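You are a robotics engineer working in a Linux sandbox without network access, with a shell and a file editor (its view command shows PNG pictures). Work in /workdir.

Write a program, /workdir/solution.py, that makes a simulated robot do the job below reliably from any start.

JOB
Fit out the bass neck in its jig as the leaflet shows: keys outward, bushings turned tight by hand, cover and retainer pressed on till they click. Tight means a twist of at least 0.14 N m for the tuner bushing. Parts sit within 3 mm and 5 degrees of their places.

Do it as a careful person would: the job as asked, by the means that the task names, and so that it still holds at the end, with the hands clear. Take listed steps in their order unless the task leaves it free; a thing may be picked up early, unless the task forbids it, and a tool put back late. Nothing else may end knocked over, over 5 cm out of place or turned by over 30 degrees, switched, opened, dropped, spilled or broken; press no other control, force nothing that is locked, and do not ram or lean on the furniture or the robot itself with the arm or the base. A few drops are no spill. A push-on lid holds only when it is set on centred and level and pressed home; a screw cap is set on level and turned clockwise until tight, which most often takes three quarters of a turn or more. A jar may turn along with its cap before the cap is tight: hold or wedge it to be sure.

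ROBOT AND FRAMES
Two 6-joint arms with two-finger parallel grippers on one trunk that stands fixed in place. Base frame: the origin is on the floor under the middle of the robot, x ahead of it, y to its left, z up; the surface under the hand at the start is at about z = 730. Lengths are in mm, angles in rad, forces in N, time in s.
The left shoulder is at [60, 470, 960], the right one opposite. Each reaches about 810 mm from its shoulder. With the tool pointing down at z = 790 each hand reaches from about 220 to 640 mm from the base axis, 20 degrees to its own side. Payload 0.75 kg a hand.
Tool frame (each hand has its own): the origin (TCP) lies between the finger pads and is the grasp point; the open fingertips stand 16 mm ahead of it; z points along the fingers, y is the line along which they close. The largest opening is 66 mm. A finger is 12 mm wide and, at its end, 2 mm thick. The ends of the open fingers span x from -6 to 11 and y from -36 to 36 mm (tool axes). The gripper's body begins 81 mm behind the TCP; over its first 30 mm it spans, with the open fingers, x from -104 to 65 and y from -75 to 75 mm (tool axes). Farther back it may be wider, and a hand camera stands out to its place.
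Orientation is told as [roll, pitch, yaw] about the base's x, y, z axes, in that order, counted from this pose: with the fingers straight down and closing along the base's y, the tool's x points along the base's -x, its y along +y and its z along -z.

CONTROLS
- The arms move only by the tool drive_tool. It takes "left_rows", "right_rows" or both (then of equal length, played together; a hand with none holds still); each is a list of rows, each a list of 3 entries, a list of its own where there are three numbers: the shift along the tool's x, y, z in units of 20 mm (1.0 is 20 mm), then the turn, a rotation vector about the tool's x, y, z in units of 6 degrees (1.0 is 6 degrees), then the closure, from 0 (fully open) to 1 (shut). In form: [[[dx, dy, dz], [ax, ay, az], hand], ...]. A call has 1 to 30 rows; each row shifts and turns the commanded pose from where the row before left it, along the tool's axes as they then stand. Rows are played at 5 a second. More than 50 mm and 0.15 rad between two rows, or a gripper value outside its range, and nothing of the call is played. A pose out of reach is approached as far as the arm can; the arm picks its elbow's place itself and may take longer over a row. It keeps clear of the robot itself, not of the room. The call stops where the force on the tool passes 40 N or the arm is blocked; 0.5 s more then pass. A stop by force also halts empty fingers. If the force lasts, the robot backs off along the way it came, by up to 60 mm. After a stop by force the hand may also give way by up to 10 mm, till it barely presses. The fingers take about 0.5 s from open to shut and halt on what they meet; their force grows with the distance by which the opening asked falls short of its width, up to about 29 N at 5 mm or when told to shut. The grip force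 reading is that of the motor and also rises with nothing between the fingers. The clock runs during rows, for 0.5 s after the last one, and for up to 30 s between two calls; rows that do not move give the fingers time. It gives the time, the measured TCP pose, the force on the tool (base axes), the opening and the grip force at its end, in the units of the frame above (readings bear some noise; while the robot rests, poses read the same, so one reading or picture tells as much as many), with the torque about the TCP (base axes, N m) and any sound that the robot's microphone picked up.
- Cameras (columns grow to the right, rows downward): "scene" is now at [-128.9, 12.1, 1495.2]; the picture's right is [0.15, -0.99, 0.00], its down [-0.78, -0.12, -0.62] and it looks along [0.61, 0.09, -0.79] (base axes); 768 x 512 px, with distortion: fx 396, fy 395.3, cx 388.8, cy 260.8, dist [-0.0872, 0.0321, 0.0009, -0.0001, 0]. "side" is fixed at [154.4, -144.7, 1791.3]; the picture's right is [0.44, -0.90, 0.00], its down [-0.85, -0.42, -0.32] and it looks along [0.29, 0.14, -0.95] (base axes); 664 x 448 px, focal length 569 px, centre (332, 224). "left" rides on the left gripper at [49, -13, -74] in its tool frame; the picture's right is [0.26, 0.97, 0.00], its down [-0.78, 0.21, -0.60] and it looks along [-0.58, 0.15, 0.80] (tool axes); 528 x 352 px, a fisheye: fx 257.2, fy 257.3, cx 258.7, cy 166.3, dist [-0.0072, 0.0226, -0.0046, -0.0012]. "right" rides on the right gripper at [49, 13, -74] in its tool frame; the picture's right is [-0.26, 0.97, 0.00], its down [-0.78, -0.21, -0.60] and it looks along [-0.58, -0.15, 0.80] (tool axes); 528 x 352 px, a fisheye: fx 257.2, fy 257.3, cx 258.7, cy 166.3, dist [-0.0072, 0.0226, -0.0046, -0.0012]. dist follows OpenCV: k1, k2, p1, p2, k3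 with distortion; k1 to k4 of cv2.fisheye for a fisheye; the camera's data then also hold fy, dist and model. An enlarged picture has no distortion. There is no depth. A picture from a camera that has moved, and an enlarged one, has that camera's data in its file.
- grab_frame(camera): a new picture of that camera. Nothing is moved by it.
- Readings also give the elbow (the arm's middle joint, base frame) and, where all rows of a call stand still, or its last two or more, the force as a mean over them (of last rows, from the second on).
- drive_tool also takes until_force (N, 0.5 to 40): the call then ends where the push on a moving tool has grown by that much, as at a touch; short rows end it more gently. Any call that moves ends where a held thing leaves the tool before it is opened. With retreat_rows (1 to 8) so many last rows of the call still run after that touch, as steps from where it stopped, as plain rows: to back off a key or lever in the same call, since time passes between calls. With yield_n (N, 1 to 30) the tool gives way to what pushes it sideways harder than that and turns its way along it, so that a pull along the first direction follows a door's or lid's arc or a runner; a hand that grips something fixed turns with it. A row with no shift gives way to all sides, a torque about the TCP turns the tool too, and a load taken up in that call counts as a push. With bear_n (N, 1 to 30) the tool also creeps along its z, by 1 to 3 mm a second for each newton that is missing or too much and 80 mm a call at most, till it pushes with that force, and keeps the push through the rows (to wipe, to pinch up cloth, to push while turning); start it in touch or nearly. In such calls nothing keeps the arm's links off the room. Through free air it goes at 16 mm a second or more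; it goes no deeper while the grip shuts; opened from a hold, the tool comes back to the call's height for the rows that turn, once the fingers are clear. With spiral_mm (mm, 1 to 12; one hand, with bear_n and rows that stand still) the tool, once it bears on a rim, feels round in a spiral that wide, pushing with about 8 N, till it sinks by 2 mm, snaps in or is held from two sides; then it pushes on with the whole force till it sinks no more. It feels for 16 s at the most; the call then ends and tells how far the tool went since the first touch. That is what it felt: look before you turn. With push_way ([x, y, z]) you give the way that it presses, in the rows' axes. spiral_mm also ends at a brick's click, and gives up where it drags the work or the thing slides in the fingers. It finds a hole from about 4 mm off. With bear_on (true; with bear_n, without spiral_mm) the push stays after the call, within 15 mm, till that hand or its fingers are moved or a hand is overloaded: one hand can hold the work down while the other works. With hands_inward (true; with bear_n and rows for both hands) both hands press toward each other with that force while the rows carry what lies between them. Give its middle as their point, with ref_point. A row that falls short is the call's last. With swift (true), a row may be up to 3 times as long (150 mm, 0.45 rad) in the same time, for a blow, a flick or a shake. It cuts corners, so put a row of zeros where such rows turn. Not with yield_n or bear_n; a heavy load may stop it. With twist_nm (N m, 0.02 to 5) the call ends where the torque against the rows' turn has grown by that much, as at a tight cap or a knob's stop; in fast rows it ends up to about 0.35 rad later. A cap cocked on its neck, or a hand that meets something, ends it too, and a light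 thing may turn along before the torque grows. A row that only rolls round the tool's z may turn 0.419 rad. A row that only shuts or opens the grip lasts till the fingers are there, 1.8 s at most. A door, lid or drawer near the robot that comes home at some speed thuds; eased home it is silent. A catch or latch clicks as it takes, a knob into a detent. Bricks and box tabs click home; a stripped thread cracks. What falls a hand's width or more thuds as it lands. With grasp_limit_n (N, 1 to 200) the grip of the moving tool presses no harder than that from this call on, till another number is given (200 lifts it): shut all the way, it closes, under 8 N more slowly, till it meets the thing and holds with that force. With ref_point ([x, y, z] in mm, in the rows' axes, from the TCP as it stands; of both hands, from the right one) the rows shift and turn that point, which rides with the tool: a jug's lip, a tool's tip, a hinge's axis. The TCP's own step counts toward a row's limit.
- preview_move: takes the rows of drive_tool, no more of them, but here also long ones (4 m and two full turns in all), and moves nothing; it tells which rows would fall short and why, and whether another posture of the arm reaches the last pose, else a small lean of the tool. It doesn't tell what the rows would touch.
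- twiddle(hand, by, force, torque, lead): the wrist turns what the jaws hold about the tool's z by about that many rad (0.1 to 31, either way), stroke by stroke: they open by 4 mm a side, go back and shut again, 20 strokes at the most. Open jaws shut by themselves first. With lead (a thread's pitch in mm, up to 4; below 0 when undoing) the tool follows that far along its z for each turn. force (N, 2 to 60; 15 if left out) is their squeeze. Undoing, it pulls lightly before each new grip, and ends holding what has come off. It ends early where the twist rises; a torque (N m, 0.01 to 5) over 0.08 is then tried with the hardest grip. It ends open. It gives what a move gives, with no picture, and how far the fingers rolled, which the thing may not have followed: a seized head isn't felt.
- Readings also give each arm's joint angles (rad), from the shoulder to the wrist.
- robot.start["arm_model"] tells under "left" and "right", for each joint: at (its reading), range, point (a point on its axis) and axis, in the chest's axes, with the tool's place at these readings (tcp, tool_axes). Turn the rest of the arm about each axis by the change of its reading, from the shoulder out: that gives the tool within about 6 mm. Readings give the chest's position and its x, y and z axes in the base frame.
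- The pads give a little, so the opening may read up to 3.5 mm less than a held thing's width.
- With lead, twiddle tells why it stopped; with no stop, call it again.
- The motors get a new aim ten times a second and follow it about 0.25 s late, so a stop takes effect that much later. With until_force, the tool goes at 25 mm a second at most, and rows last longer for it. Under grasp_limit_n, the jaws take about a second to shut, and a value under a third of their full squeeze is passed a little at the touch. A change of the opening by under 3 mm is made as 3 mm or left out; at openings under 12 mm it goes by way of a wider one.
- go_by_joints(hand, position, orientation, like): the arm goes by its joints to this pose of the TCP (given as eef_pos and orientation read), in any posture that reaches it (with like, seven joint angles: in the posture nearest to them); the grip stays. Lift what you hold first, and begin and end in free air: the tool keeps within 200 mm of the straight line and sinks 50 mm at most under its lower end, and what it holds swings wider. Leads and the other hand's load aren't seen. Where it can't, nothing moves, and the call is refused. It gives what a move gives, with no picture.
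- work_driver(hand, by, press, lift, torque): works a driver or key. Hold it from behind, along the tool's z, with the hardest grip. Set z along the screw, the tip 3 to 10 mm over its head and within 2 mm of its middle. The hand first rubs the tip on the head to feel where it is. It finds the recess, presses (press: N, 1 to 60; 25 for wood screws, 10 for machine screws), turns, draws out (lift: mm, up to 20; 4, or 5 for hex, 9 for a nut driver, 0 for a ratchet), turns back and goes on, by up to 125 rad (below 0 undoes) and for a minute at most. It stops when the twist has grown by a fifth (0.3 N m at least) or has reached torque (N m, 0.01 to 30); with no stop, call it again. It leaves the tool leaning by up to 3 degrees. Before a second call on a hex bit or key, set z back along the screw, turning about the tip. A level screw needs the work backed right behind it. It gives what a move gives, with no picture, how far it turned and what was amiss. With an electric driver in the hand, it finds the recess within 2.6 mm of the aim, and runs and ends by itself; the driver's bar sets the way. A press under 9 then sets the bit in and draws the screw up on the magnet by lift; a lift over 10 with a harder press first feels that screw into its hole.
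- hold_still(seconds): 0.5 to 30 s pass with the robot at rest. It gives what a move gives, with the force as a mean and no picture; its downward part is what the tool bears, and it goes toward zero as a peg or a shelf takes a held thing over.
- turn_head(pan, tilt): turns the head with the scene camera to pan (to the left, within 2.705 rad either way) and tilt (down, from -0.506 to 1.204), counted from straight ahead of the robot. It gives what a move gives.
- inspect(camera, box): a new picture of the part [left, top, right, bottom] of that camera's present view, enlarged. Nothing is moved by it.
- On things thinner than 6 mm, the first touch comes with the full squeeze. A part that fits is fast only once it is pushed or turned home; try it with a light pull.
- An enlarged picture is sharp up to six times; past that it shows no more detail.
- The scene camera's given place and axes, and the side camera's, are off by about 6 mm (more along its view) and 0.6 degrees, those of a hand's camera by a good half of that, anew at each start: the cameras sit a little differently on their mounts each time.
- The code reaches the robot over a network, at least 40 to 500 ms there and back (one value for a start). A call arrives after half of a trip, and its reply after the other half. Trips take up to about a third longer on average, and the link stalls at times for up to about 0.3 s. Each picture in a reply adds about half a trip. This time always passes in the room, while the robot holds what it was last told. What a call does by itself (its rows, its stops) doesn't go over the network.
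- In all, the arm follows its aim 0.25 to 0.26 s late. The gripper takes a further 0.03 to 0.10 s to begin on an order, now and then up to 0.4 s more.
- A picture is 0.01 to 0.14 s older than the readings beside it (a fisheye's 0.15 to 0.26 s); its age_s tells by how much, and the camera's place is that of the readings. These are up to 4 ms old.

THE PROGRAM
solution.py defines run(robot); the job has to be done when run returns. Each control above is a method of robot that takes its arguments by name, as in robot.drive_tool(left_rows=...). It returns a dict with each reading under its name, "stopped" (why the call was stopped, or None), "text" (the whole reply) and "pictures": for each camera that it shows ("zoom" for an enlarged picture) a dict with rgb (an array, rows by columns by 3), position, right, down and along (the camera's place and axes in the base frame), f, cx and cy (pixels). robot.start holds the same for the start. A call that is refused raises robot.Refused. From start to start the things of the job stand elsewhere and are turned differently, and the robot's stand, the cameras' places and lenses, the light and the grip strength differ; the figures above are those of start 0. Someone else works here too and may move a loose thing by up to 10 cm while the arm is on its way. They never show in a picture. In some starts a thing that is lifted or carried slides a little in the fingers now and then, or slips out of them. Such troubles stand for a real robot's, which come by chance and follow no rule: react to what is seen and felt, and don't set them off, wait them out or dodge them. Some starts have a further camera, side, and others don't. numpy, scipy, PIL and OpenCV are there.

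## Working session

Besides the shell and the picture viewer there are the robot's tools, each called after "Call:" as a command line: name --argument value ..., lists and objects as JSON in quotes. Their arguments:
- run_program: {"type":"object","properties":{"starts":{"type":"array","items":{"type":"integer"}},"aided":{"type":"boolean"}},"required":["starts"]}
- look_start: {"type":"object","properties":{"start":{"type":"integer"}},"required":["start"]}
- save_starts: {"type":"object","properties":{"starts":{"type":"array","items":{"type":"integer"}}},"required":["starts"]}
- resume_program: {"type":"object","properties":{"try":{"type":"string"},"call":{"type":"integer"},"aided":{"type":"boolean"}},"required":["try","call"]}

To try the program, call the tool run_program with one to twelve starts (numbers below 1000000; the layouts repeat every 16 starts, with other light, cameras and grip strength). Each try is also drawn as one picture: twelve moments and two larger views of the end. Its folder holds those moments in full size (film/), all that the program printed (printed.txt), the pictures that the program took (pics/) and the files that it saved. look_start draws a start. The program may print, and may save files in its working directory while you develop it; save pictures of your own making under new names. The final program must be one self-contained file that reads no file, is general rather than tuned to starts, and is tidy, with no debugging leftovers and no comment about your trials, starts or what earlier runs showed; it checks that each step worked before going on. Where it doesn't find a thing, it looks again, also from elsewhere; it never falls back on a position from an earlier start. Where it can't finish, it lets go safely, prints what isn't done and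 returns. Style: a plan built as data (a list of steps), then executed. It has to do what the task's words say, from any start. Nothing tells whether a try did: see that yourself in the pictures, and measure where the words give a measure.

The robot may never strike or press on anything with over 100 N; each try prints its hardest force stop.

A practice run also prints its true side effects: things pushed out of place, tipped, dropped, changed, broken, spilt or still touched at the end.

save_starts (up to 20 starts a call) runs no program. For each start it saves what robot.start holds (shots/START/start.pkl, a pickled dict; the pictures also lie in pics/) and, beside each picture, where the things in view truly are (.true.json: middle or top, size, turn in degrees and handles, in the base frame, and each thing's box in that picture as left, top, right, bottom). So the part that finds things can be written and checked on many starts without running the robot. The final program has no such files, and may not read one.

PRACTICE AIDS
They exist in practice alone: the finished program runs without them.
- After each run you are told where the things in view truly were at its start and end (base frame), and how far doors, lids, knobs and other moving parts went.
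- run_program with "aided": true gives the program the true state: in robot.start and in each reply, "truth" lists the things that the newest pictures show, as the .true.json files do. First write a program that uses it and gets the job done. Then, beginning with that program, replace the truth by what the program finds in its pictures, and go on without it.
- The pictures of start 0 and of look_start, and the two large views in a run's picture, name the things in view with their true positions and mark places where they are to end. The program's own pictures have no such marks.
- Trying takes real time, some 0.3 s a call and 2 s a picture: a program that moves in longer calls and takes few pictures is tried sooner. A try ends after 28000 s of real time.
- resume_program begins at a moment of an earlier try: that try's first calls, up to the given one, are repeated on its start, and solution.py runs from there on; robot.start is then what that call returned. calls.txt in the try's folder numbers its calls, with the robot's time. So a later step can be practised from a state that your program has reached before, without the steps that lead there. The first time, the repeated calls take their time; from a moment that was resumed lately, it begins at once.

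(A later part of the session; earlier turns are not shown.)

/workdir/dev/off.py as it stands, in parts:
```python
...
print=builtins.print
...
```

```bash
cd /workdir; cat dev/harness.py dev/common.py dev/mk dev/ov dev/sub.py dev/tiles.py dev/c16; cat /tmp/k.py /tmp/c.py; ls dev
```

```text
# ------------------------------------------------------------ dev harness
import pickle, os, sys, time, types
np.set_printoptions(precision=2,suppress=True,linewidth=200)
class Proxy:
    def __init__(s,robot): s.robot=robot; s.start=robot.start; s.Refused=robot.Refused; s.calls=0; s.truth=robot.start.get('truth'); s.t=robot.start['t']
    def __getattr__(s,name):
        f=getattr(s.robot,name)
        def call(**k):
            r=f(**k); s.calls+=1; s.last=r; s.truth=r.get('truth') or s.truth; s.t=r.get('t',s.t)
            for line in r['text'].split('\n'):
                if any(w in line.lower() for w in ('sound','click','thud','crack','heard')): print('   [%d] %s'%(s.calls,line[:200]))
            return r
        return call
class _P(pickle.Pickler):
    def persistent_id(s,o):
        if isinstance(o,Proxy): return ('robot',)
        if isinstance(o,Shape):
            for k,v in SHAPES.items():
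                if v is o: return ('shape',k)
        if isinstance(o,(type,types.FunctionType)) and globals().get(o.__name__) is o and o.__module__==Shape.__module__: return ('g',o.__name__)
class _U(pickle.Unpickler):
    def persistent_load(s,p): return s.robot if p[0]=='robot' else SHAPES[p[1]] if p[0]=='shape' else globals()[p[1]]
def checkpoint(cell,name,**extra):
    rb=cell.robot
    with open(f'state_{name}.pkl','wb') as f: _P(f).dump((cell,extra,rb.calls,rb.start,rb.truth))
    print(f'== checkpoint {name} call {rb.calls} t {rb.t}')
def restore(robot,path):
    with open(path,'rb') as f:
        u=_U(f); u.robot=robot; cell,extra,robot.calls,robot.start,robot.truth=u.load()
    for a in cell.arms.values():
        if a.trim.ndim==2: a.trim=np.zeros(6); a.synced=True
        a.phase=getattr(a,'phase',0.)
    return cell,extra
def overlay(view,items,txt=None):
    im=view.rgb[...,::-1].copy()
    for shape,T,others in items:
        t=Trace(view,shape,T,others,most=1200)
        if not len(t.uv): continue
        for u,q in zip(t.uv,t.support()):
            cv2.circle(im,(int(u[0]*16),int(u[1]*16)),10,(255,255,0) if q>.4 else (0,0,255),-1,cv2.LINE_AA,4)
    if txt: cv2.putText(im,txt,(5,15),0,.5,(0,255,255))
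    return im
def shot(cell,view,txt=''):
    items=[(t.shape,t.T,[(o.shape,o.T) for o in cell.things if o is not t]) for t in cell.things]
    cv2.imwrite(f'ov_{cell.robot.calls:04d}.jpg',overlay(view,items,f'{cell.robot.calls} {txt}'),[1,88])
def six(g): return '['+' '.join('%.2f'%v for v in g[:3])+' | '+' '.join('%.1f'%(v/DEG) for v in g[3:])+']'
def truth_list(rb,n):
    out=[]
    for t in (rb.truth['things'] if isinstance(rb.truth,dict) else rb.truth):
        c=np.array(t['centre'])-(n[0],n[1],740); z=t['foot_top_z'][0]-740; y=t['yaw']*DEG; k=t['name'].split()[-1]
        if k=='tuner': y+=np.pi/2; c=c-rz(y)@(21.3,-6.8,0)
        if k in('nut','neck'): y+=np.pi/2
        out.append((k,at(c[0],c[1],z,y),t))
    return out
def truth_setup(cell):
    rb=cell.robot; things=rb.truth['things'] if isinstance(rb.truth,dict) else rb.truth
    cell.n=n=[t['centre'] for t in things if 'neck' in t['name']][0][:2]
    for a in cell.arms.values(): a.stand(inv(at(n[0],n[1],740)))
    for k,T,t in truth_list(rb,n):
        if t['tilt']<3: cell.things.append(Thing(k,cell.belief,T,spread(1,.1,.1,.3 if k=='neck' else 3)))
def traced(cls,name,show):
    f=getattr(cls,name)
    def g(s,*a,**k):
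        pre=show(s,None,True,*a,**k); r=f(s,*a,**k); show(s,(r,pre),False,*a,**k); return r
    setattr(cls,name,g)
_line=[]
def _measure(s,r,before,view,thing,*a,**k):
    if before: return thing.T.copy()
    f,T0=r
    if f.span>120 or thing.kind not in('kit','neck'): _line.append(f'{thing.kind}:{f.score:.2f}/{f.span:.0f}'+('' if f.found else '!')+(' d'+six(gap(T0,thing.T)) if thing.kind!='kit' and length(gap(T0,thing.T)*[1,1,1,30,30,30])>.8 else ''))
    s._view=view
def _look(s,r,before,arm,*a,**k):
    if before: _line.clear(); return
    print(f'  [{s.robot.calls}] look {arm.hand[0]}',*_line); shot(s,s._view); del s._view
def _settle(s,r,before,T,*a,**k):
    if before: return s.robot.calls
    print(f'  [{s.robot.calls}] settle {s.robot.calls-r[1]}x',gap(T,s.tool)[:3])
def _move(s,r,before,T,*a,**k):
    if not before: print(f'  [{s.robot.calls}] move',gap(T,s.tool)[:3],'F',s.force)
def _follow(s,r,before,path,wrench=0.,*a,**k):
    if not before and (np.any(wrench) or a or 'width' in k): print(f'  [{s.robot.calls}] push',gap(s.place_of(path[-1]),s.tool)[:3],'F',s.force,'w',s.width,'Mz %.2f'%(-s.moment@tool_reading(s.reply,s.hand)[:3,2]),'STOP' if r[0] else '')
def _grip(s,r,before,w,*a,**k):
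    if not before: print(f'  [{s.robot.calls}] grip {w:.0f} ->',s.width,s.reply[s.hand+'_finger_force'])
def _plan(s,r,before,*a,**k):
    if before: return time.process_time()
    c=r[0]; U=s.part.T@c.grip; V=c.goal@c.grip; tl=lambda U:round(angle_between(U[:3,2],-Z)/DEG*np.sign(-U[2,0]))
    print(f'[{s.cell.robot.calls}] t={s.cell.robot.t} plan {s.part.kind} {c.arm.hand} n={c.count} from',s.part.T[:3,3].round(),'to',c.goal[:3,3].round(),f'tilt {tl(U)} {tl(V)} w={c.pinch.width} d={c.pinch.depth} cpu {time.process_time()-r[1]:.1f}')
for _c,_n,_f in ((Cell,'measure',_measure),(Cell,'look',_look),(Arm,'settle',_settle),(Arm,'move',_move),(Arm,'follow',_follow),(Arm,'grip',_grip),(Planner,'plan',_plan)): traced(_c,_n,_f)
import builtins
_log=[]
def print(*a,**k):
    if not _log: _log.append(open('log.txt','w',buffering=1))
    builtins.print(*a,**k,file=_log[0])
    if str(a[0]).startswith(('==','!!')): builtins.print(*a,**k)
def bearing(arm,p):
    d=np.asarray(p)-apply(arm.base,shoulder(arm.hand)); return np.arctan2(d[1],d[0])
def reachable(arm,T):
    out=apply(T,-HAND*Z)-apply(arm.base,shoulder(arm.hand))
    if length(out)>REACH: return False
    q=arm.joints(T); return (q>JOINT_LOW+.08).all() and (q<JOINT_HIGH-.08).all() and q[4]>.25
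def looking(arm,target,distance,swing,tilt):
    for extra in np.arange(0,60,4)*DEG:
        T=tool_at(target,bearing(arm,target)+swing*(1-extra),min(tilt+extra,50*DEG))@at(25,0,-distance)
        if reachable(arm,T): return T
def look(cell,arm,target,things,size=220,txt=''):
    v=cell.hand_view(arm,target,size); T0=v.T.copy(); P=apply(arm.tool,(0,0,45))
    fs=[cell.measure(v,t) for t in things]; d=apply(v.T@inv(T0),P)-P
    print(f'  [{cell.robot.calls}] look',arm.hand,txt,'moved',d,' '.join(f'{t.kind}:{f.score:.2f}/{f.span:.0f}' for t,f in zip(things,fs))); shot(cell,v,txt); return fs
def calibrate(cell):
    neck=[t for t in cell.things if t.kind=='neck'][0]
    for a in cell.arms.values(): a.jump(a.base@PARKING[a.hand]); a.parked=True
    for h,target in (('right',(JIG_X,-270,16)),('left',(JIG_X-30,270,20))):
        a=cell.arms[h]; f=cell.measure_fingers(a); print('fingers',round(f.score,2))
        for k,(d,s,t) in enumerate(((130,0,0),(90,30,10),(80,-60,0),(70,-30,40),(70,60,35),(70,90,-10),(80,-90,20))):
            cell.travel(a,looking(a,np.array(target,float),d,s*DEG,t*DEG))
            look(cell,a,None if k<2 else target,[cell.kit,neck],300)
        print(h,cell.belief[h,'joints']/DEG,six(gap(mount(h),cell.belief[h,'mount'])))
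#!/bin/bash
# mk EXPERIMENT.py : solution.py = sources + harness + experiment
cd /workdir; { for f in src/[a-y]_*.py dev/harness.py "$@"; do cat $f; echo; echo; done; } > solution.py; python -c "import ast;ast.parse(open('/workdir/solution.py').read())"
#!/usr/bin/env python
# ov RUN [first last [cols [size]]] or ov RUN n1,n2,n3 : montage of overlays -> /tmp/a.png
import sys,glob,cv2,re
exec(open('/workdir/dev/plot.py').read())
d=glob.glob('/workdir/runs/'+sys.argv[1]+'*')[0]; fs=sorted(glob.glob(d+'/ov_*.jpg')); num=lambda f:int(re.findall(r'ov_(\d+)',f)[0]); a=sys.argv[2:]
if a and ',' in a[0]: want=[int(x) for x in a[0].split(',') if x]; fs=[f for f in fs if num(f) in want]; a=[0,0]+a[1:]
elif a: fs=[f for f in fs if int(a[0])<=num(f)<=int(a[1])]
cols=int(a[2]) if len(a)>2 else 4; size=int(a[3]) if len(a)>3 else 400
ims=[cv2.imread(f) for f in fs[:24]]; ims=[cv2.resize(i,None,fx=size/i.shape[1],fy=size/i.shape[1],interpolation=cv2.INTER_AREA) for i in ims]
grid(ims,min(cols,len(ims)),'/tmp/a.png'); print([num(f) for f in fs])
def sub(f,a,b):
    f='/workdir/'+f; s=open(f).read(); assert s.count(a)==1,(f,a,s.count(a)); open(f,'w').write(s.replace(a,b))
def cut(f,a,b,new):
    """replace from marker a up to (not including) marker b (None = end)"""
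    f='/workdir/'+f; s=open(f).read(); assert s.count(a)==1,(f,a,s.count(a)); i=s.index(a); j=len(s) if b is None else s.index(b,i+1); open(f,'w').write(s[:i]+new+s[j:])
exec(open('/workdir/dev/lib.py').read())
def load_layout(L):
    d=glob.glob(f'/workdir/runs/03[78]_start{96+L}')[0]; n,truth=pickle.load(open(d+'/truth.pkl','rb'))
    fs=sorted(glob.glob(d+'/pics/*.png')); whole=View(loadpic([f for f in fs if 'scene' in f][-1]))
    return n,truth,whole,[View(loadpic(f)) for f in fs if 'zoom' in f]
def in_kit(L):
    n,truth,whole,tiles=load_layout(L); K=pickle.load(open('/workdir/dev/K.pkl','rb'))[L]
    for v in [whole]+tiles: v.T=inv(K)@v.T
    tr=[(t['name'].split()[-1],np.array(t['centre'])-(*n,740),t['yaw'],t['tilt']) for t in truth]
    return tr,whole,tiles
CENTRES=[np.array([x,y,8.]) for x in (-35,115,265,415) for y in range(-540,461,200)]
python /tmp/c.py 0 1 2 3 4 5 6 7 > /tmp/o7 & python /tmp/c.py 8 9 10 11 12 13 14 15 > /tmp/o8; wait; cat /tmp/o7 /tmp/o8
python -c "
import cv2,numpy as np
cv2.imwrite('/tmp/a.png',np.vstack([cv2.imread(f'/tmp/r{L}.png') for L in range(8)])); cv2.imwrite('/tmp/b.png',np.vstack([cv2.imread(f'/tmp/r{L}.png') for L in range(8,16)]))"
exec(open('/workdir/dev/tiles.py').read())
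def find_kit(whole,tiles):
    S=SHAPES['kit']; t0=time.time()
    c=np.array([500,0,745.]); ch=Chart(whole,c,(350,450),4.0,750)
    R=ch.best(S,[at(*(c[:2]-(rz(a)@S.middle*0+rz(a)@[150,-70,0])[:2]),740,a) for a in np.arange(-180,180,2)*DEG],3,0)
    print([round(float(s),2) for s,_ in R],R[0][1][:3,3],round(yaw_of(R[0][1])/DEG),'%.1fs'%(time.time()-t0),end=' ')
    T=R[0][1]; cov=spread(8,8,.8,1.5)
    for v in [whole]+tiles+tiles:
        f=match(v,S,T,cov+spread(.2,.2,.02,.02))
        if f.score>.5 and f.span>150:
            new=np.linalg.inv(np.linalg.inv(cov)+f.information); T=nudged(T,new@(f.information+np.linalg.inv(3*cov))@gap(T,f.T)); cov=new
    return T
if __name__=='__main__':
  K={}
  for L in range(16):
    n,truth,whole,tiles=load_layout(L); T=K[L]=find_kit(whole,tiles); print(L,gap(at(*n,740),T)*[1,1,1,57,57,57], np.round([rate(v,SHAPES['kit'],T)[0] for v in (whole,tiles[7],tiles[10])],2))
  pickle.dump(K,open('/workdir/dev/K.pkl','wb'))
exec(open('/workdir/dev/views012.py').read());exec(open('/workdir/dev/tiles.py').read())
for L in map(int,sys.argv[1:]):
    tr,whole,tiles=in_kit(L); t0=time.time(); C=[]
    known=[(SHAPES['kit'],np.eye(4)),(SHAPES['neck'],np.eye(4))]
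    for k,(v,c) in enumerate(zip(tiles,CENTRES)): C+=sightings(v,c,(80,105),[k for k in RESTS if k!='neck'],known,{**RESTS,'tuner':[Z]})
    D=distinct(C,12); D.sort(key=lambda f:(list(RESTS).index(f.kind),-f.worth))
    print(L,len(C),'%.0fs'%(time.time()-t0),*[f'{k}:'+','.join('%d'%f.worth for f in D if f.kind==k) for k in list(RESTS)[1:]])
    pickle.dump([(f.kind,f.T,f.cov,f.worth) for f in D],open(f'/workdir/dev/D{L}.pkl','wb'))
    D=[f for f in D if f.kind not in('tuner','washer') or f.worth<70][:13]
    ims=[cv2.resize(close(f.view,apply(f.T,SHAPES[f.kind].middle),max(22,SHAPES[f.kind].radius),[(SHAPES[f.kind],f.T)],200,f'{f.kind[:4]} {f.worth:.0f} t{angle_between(f.T[:3,2],Z)/DEG:.0f}'),(150,150),interpolation=cv2.INTER_AREA) for f in D]
    grid((ims+[ims[0]*0]*13)[:13],13,f'/tmp/r{L}.png')
D0.pkl
D1.pkl
D10.pkl
D11.pkl
D12.pkl
D13.pkl
D14.pkl
D15.pkl
D2.pkl
D3.pkl
D4.pkl
D5.pkl
D6.pkl
D7.pkl
D8.pkl
D9.pkl
K.pkl
P012.pkl
V012.pkl
base0.py
c16
common.py
e1.py
e10.py
e11.py
e12.py
e13.py
e14.py
e15.py
e16.py
e2.py
e3.py
e4.py
e5.py
e6.py
e7.py
e8.py
e9.py
harness.py
k12.py
kf012.py
kin0.py
lib.py
m1.py
m2.py
m3.pkl
m3.py
m4.py
m5.py
m6.py
mk
off.py
ortho.py
ov
plot.py
sub.py
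tiles.py
views012.py
```

View /workdir/start0/pics/000_scene.png

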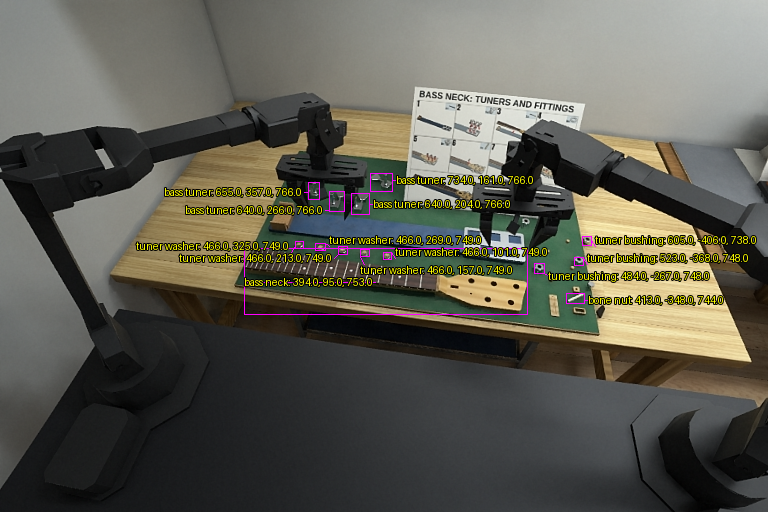

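```bash
cd /workdir; cat dev/e15.py; cat dev/e16.py; cat dev/lib.py dev/views012.py dev/off.py; python -c "
import pickle,numpy as np
np.set_printoptions(precision=1,suppress=True)
for k,T,c,w in pickle.load(open('dev/D5.pkl','rb')): print(k,T[:3,3],np.degrees(np.arctan2(T[1,0],T[0,0])).round(),T[2,2].round(2),round(w))"
```

```text
def tb(cell,k='bushing'): return [(t['centre'],t['foot_top_z'],t['yaw'],t['tilt']) for t in cell.robot.truth if k in t['name'] and t['centre'][2]>770]
def run(robot):
    cell,_=restore(Proxy(robot),'/workdir/runs/034_start5/state_bush.pkl')
    for w in cell.parts('washer'):
        if w.T[2,3]>30: w.fitted=True; w.put(at(*w.T[:2,3],42.2),spread(.3,.1,.1,1))
    try:
        for w in cell.parts('washer'): w.fitted=cell.fit_washer(w); print('==',w.fitted,w.T[:3,3],cell.robot.t)
        checkpoint(cell,'washers')
        for k,part in enumerate(cell.parts('bushing')[:2]):
            if k==1:
                strain=Arm.strain; init=Spanner.__init__
                def tilted(s,*a):
                    Arm.strain=lambda self,T: np.where(T[...,2,2]<-np.cos(18*DEG),np.inf,strain(self,T)); init(s,*a); Arm.strain=strain
                Spanner.__init__=tilted
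            part.fitted=cell.fit_bushing(part); print('==',part.fitted,part.T[:3,3],cell.robot.t,tb(cell))
    except Trouble as e: print('!!',e)
    checkpoint(cell,'bush')
def run(robot):
    rb=Proxy(robot); cell=Cell(rb); truth_setup(cell); n=cell.n
    for a in cell.arms.values(): a.jump(a.base@PARKING[a.hand])
    rb.turn_head(pan=0.0,tilt=0.95)
    whole=View(rb.grab_frame(camera='scene')['pictures']['scene'])
    for x in (-35,115,265,415):
        for y in range(-540,461,200):
            c=whole.project(np.array([n[0]+x,n[1]+y,748.]))
            c=np.clip(c,(64,43),whole.size-(64,43))
            rb.inspect(camera='scene',box=np.r_[c-(64,43),c+(64,43)].round().astype(int).tolist())
    pickle.dump((n,rb.start['truth']),open('truth.pkl','wb'))
import glob, pickle, json, time, os, sys
for _f in sorted(glob.glob('/workdir/src/[a-z]_*.py')): exec(compile(open(_f).read(),_f,'exec'))
exec(open('/workdir/dev/plot.py').read())
np.set_printoptions(precision=2,suppress=True,linewidth=200)
def loadpic(f):
    p=json.load(open(f[:-4]+'.json')); p['rgb']=cv2.imread(f)[...,::-1].copy(); return p
def overlay(view,items,others=(),k=1,box=None,txt=None,gamma=1,col=None):
    im=view.rgb[...,::-1].copy()
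    if gamma!=1: im=(255*(im/255)**gamma).astype(np.uint8)
    x0=y0=0
    if box is not None:
        x0,y0,x1,y1=[int(b) for b in box]; x0=max(x0,0);y0=max(y0,0); im=im[y0:y1,x0:x1]
    if k!=1: im=cv2.resize(im,None,fx=k,fy=k,interpolation=cv2.INTER_CUBIC)
    for shape,T in items:
        t=Trace(view,shape,T,others,most=3000)
        if not len(t.uv): continue
        s=t.support()
        for u,q in zip(t.uv,s):
            p=((u-(x0,y0)+.5)*k-.5)*16
            cv2.circle(im,(int(p[0]),int(p[1])),10,col or ((255,255,0) if q>.4 else (0,0,255)),-1,cv2.LINE_AA,4)
    if txt: cv2.putText(im,txt,(5,15),0,.5,(0,255,255))
    return im
def bundle(build,par,free,shots,blurs=(4,3,2,1.5,1,1),sig=3.0,verbose=True,shared=None):
    """build(par)->Shape with a fixed row topology (use RAW rows). shots: list of dict(view,T,cov,others)."""
    par=dict(par); par0=dict(par)
    for s in shots: s.setdefault('prior',s['T'].copy())
    class Fixed:
        counts=None
    orig=Shape.line
    def make(p,record):
        if record: Fixed.counts=[]
        it=iter(Fixed.counts)
        def line(self,a,b,face,other,smooth=False,weight=1.0):
            a,b=np.asarray(a,float),np.asarray(b,float); size=length(b-a)
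            if record: n=max(1,int(round(size/self.step))); Fixed.counts.append(n)
            else: n=next(it)
            for k in range(n): self.rows.append(np.r_[a+(b-a)*(k+.5)/n,(b-a)/size,face,other,smooth,weight*size/n])
            return self
        Shape.line=line; done=Shape.done
        raw=[]
        def d(self): raw.append(np.array(self.rows)[:,:3]); return done(self) if record else self
        Shape.done=d
        try: S=build(p)
        finally: Shape.line=orig; Shape.done=done
        return S,raw[-1]
    from scipy.spatial import cKDTree
    n=len(free)
    for blur in blurs:
        S,raw=make(par,True); tree=cKDTree(raw)
        dP=np.stack([(make({**par,k:par[k]+.01},False)[1]-raw)/.01 for k in free],-1) if n else np.zeros(raw.shape+(0,))
        trs=[]
        for s in shots:
            for v in s.get('views',[s.get('view')]):
                t=Trace(v,S,s['T'],s.get('others',()),most=1500).search(2.5*blur+2)
                if not len(t.uv): continue
                idx=tree.query(t.points)[1]
                Jp=np.einsum('ni,nik->nk',t.jacobian[:,:3]@s['T'][:3,:3],dP[idx]); trs.append(([id(x) for x in shots].index(id(s)),t,Jp))
        m=0 if shared is None else len(shared); N=n+6*len(shots)+m; x=np.zeros(N)
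        for _ in range(6):
            H=np.zeros((N,N)); b=np.zeros(N)
            H[:n,:n]+=np.eye(n)/sig**2; b[:n]+=(np.array([par0[k]-par[k] for k in free])-x[:n])/sig**2
            for j,s in enumerate(shots):
                sl=slice(n+6*j,n+6*j+6); F=np.linalg.inv(s['cov']); ix=np.r_[n+6*j+np.arange(6),N-m+np.arange(m)]; A=np.c_[np.eye(6),-s['G']] if m else np.eye(6)
                H[np.ix_(ix,ix)]+=A.T@F@A; b[ix]+=A.T@F@(gap(s['T'],s['prior'])-A@x[ix])
            if m: H[N-m:,N-m:]+=np.diag(1/shared**2); b[N-m:]-=x[N-m:]/shared**2
            for j,t,Jp in trs:
                ix=np.r_[np.arange(n),n+6*j+np.arange(6)]; J=np.c_[Jp,t.jacobian]
                miss,sure=t.pull(J@x[ix],np.hypot(blur,.15*t.scale)); w=sure*t.span/12/(.15*blur**2+(.1*t.scale)**2)
                H[np.ix_(ix,ix)]+=J.T@(J*w[:,None]); b[ix]+=J.T@(w*miss)
            x+=np.linalg.solve(H,b)
        for i,k in enumerate(free): par[k]+=x[i]
        for j,s in enumerate(shots): s['T']=nudged(s['T'],x[n+6*j:n+6*j+6])
    sd=np.sqrt(np.diag(np.linalg.inv(H)))
    if verbose: print(' '.join(f'{k}={par[k]:.2f}±{sd[i]:.2f}' for i,k in enumerate(free)))
    return par,build(par)
def ortho(view,T,x0,x1,y0,y1,z,k,step=10,gamma=1):
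    Xs,Ys=np.meshgrid(x1-(np.arange((x1-x0)*k)+.5)/k,y1-(np.arange((y1-y0)*k)+.5)/k,indexing='ij')
    uv=view.project(apply(T,np.stack([Xs,Ys,Xs*0+z],-1))).astype(np.float32)
    a=cv2.remap(view.rgb,uv[...,0],uv[...,1],cv2.INTER_CUBIC)[...,::-1].copy()
    if gamma!=1: a=(255*(a/255)**gamma).astype(np.uint8)
    for x in range(x0,x1+1,step): cv2.putText(a,str(x),(2,int((x1-x)*k)+4),0,.35,(0,255,255))
    for y in range(y0,y1+1,step): cv2.putText(a,str(y),(int((y1-y)*k)-14,12),0,.3,(0,255,255))
    for x in range(x0,x1+1,step):
        for y in range(y0,y1+1,step): cv2.circle(a,(int((y1-y)*k),int((x1-x)*k)),1,(0,0,255),-1)
    return a
def ray(view,uv):
    from scipy.optimize import least_squares
    r=least_squares(lambda a: view.pixels(np.r_[a,1.])-uv,np.zeros(2)); return view.T[:3,:3]@unit(np.r_[r.x,1])
def crop(view,box,k,gamma=1,step=20):
    x0,y0,x1,y1=box; im=view.rgb[y0:y1,x0:x1,::-1]; im=(255*(im/255)**gamma).astype(np.uint8)
    im=cv2.resize(im,None,fx=k,fy=k,interpolation=cv2.INTER_CUBIC)
    xs=range(-(-x0//step)*step,x1,step); ys=range(-(-y0//step)*step,y1,step)
    for x in xs: cv2.putText(im,str(x),(int((x-x0+.5)*k)-10,12),0,.35,(0,255,255))
    for y in ys: cv2.putText(im,str(y),(2,int((y-y0+.5)*k)+4),0,.35,(0,255,255))
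    for x in xs:
        for y in ys: cv2.circle(im,(int((x-x0+.5)*k),int((y-y0+.5)*k)),1,(0,0,255),-1)
    return im
def triangulate(obs):
    A=np.zeros((3,3)); b=np.zeros(3); R=[]
    for v,uv in obs:
        d=ray(v,np.array(uv,float)); M=np.eye(3)-np.outer(d,d); A+=M; b+=M@v.eye; R.append((M,v.eye))
    p=np.linalg.solve(A,b); return p,[round(length(M@(p-e)),2) for M,e in R]
exec(open('/workdir/dev/lib.py').read())
def views012(use=('kit',)):
    log=pickle.load(open('/workdir/runs/012_start10/log.pkl','rb'))
    class Fake:
        start=pickle.load(open('/workdir/shots/10/start.pkl','rb'))
        def inspect(s,camera,box): return {'pictures':{'zoom':s.pic}}
    rb=Fake(); c=Cell(rb); B=c.belief
    [a.stand(inv(at(296,93,741,.005))) for a in c.arms.values()]
    neck=Thing('neck',B,np.eye(4),spread(.3,.1,.05,.1)); c.things.append(neck); V={}
    for rep in range(2):
      for h,order in (('right',list(range(16,96,2))),('left',list(range(130,178,2))+list(range(96,130,2)))):
        a=c.arms[h]
        if not rep: a.read(log[order[0]]['r']); rb.pic=log[order[0]]['pic']; c.measure_fingers(a)
        for n,i in enumerate(order):
            a.read(log[i]['r']); v=c.placed(View(log[i+rep]['pic']),a)
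            for x in (c.kit,neck):
                if x.kind in use: c.measure(v,x,.55)
            v.tag=log[i]['tag']; V[i+rep]=v
    return V,c
def fit_params(build,par,views,T=np.eye(4),others=(),blurs=(3,2,1.5,1,1),poses=None):
    """fit shape parameters (and optionally a pose) with fixed cameras"""
    from scipy.spatial import cKDTree
    par=dict(par); keys=list(par); orig=Shape.line; done=Shape.done; counts=[]
    def make(p,record):
        if record: counts.clear()
        it=iter(counts); raw=[]
        def line(self,a,b,face,other,smooth=False,weight=1.0,bright=0):
            a,b=np.asarray(a,float),np.asarray(b,float); size=length(b-a)
            if record: n=max(1,int(round(size/self.step))); counts.append(n)
            else: n=next(it)
            for k in range(n): self.rows.append(np.r_[a+(b-a)*(k+.5)/n,(b-a)/size,face,other,smooth,weight*size/n,bright])
            return self
        def d(self): raw.append(np.array(self.rows)[:,:3]); return done(self) if record else self
        Shape.line=line; Shape.done=d
        try: S=build(**p)
        finally: Shape.line=orig; Shape.done=done
        return S,raw[-1]
    p0=dict(par); n=len(keys)
    for blur in blurs:
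        S,raw=make(par,True); tree=cKDTree(raw); dP=np.stack([(make({**par,k:par[k]+.01},False)[1]-raw)/.01 for k in keys],-1); trs=[]
        for v in views:
            U=getattr(v,'pose',T); t=Trace(v,S,U,others,most=1500).search(2.5*blur+2)
            if len(t.uv): trs.append((t,np.einsum('ni,nik->nk',t.jacobian[:,:3]@U[:3,:3],dP[tree.query(t.points)[1]])))
        x=np.zeros(n)
        for _ in range(5):
            H=np.eye(n)/4; b=(np.array([p0[k]-par[k] for k in keys])-x)/4
            for t,J in trs:
                miss,sure=t.pull(J@x,np.hypot(blur,.2*t.scale)); w=sure*t.span/12/(.15*blur**2+(.12*t.scale)**2); H+=J.T@(J*w[:,None]); b+=J.T@(w*miss)
            x+=np.linalg.solve(H,b)
        for i,k in enumerate(keys): par[k]+=x[i]
    print(' '.join(f'{k}={par[k]:.2f}±{s:.2f}' for k,s in zip(keys,np.sqrt(np.diag(np.linalg.inv(H))))))
    return par,make(par,True)[0]
def cached012():
    log=pickle.load(open('/workdir/runs/012_start10/log.pkl','rb')); V={}
    for k,(T,b) in pickle.load(open('/workdir/dev/V012.pkl','rb')).items():
        v=V[k]=View(log[k]['pic']); v.T,v.blind=T,b
    return V
def seeing(V,p,far=170): return [v for k,v in V.items() if k%2 and v.within(v.project(p),40) and length(v.eye-p)<far]
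def close(v,p,r,items=(),size=300,txt=None):
    u=v.project(p); r=r*v.f[0]/length(v.eye-p); x0,y0=max(0,int(u[0]-r)),max(0,int(u[1]-r))
    return overlay(v,items,k=size/(2*r),box=(x0,y0,x0+2*r,y0+2*r),txt=txt)
exec(open('/workdir/dev/lib.py').read()); exec(open('/workdir/dev/harness.py').read())
print=builtins.print
class R: start=dict(t=0); Refused=None
def state(p): return restore(Proxy(R()),glob.glob('/workdir/runs/'+p)[0])
tuner [223.6  53.8   0.1] 0.0 1.0 220
tuner [223.9 178.    0.1] 0.0 1.0 219
tuner [223.7 239.8   0.2] 0.0 1.0 218
tuner [223.5 115.9   0.2] 0.0 1.0 215
tuner [291.  315.9   0.4] 135.0 1.0 206
washer [72.   6.1  8.1] -1.0 1.0 153
washer [71.9 62.1  8.1] 0.0 1.0 151
washer [ 71.7 174.2   8. ] 3.0 1.0 139
washer [ 71.8 230.2   8. ] 2.0 1.0 139
washer [ 71.9 118.1   8.1] 1.0 1.0 133
bushing [  60.5 -372.3   -0. ] 57.0 1.0 187
bushing [ 159.6 -421.3    0. ] 58.0 1.0 183
bushing [ 107.9 -448.4    0. ] 29.0 1.0 178
bushing [ 196.  -448.3    0. ] 30.0 1.0 149
bushing [ 224.5 -402.2    0. ] 1.0 1.0 142
nut [  13.8 -360.4   -0. ] 2.0 1.0 142
nut [-24.7 -39.3  36. ] 91.0 -1.0 64
nut [105.3  76.9   0. ] 89.0 1.0 17
cover [ -27.6 -493.7   -7.5] 55.0 1.0 104
cover [ -25.5 -110.7    2.8] -178.0 0.59 23
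cover [-25.  308.   16.3] -7.0 1.0 23
retainer [  75.2 -441.2   -0. ] -4.0 1.0 79
retainer [ -29.3 -449.2    1.8] -180.0 0.49 16
```

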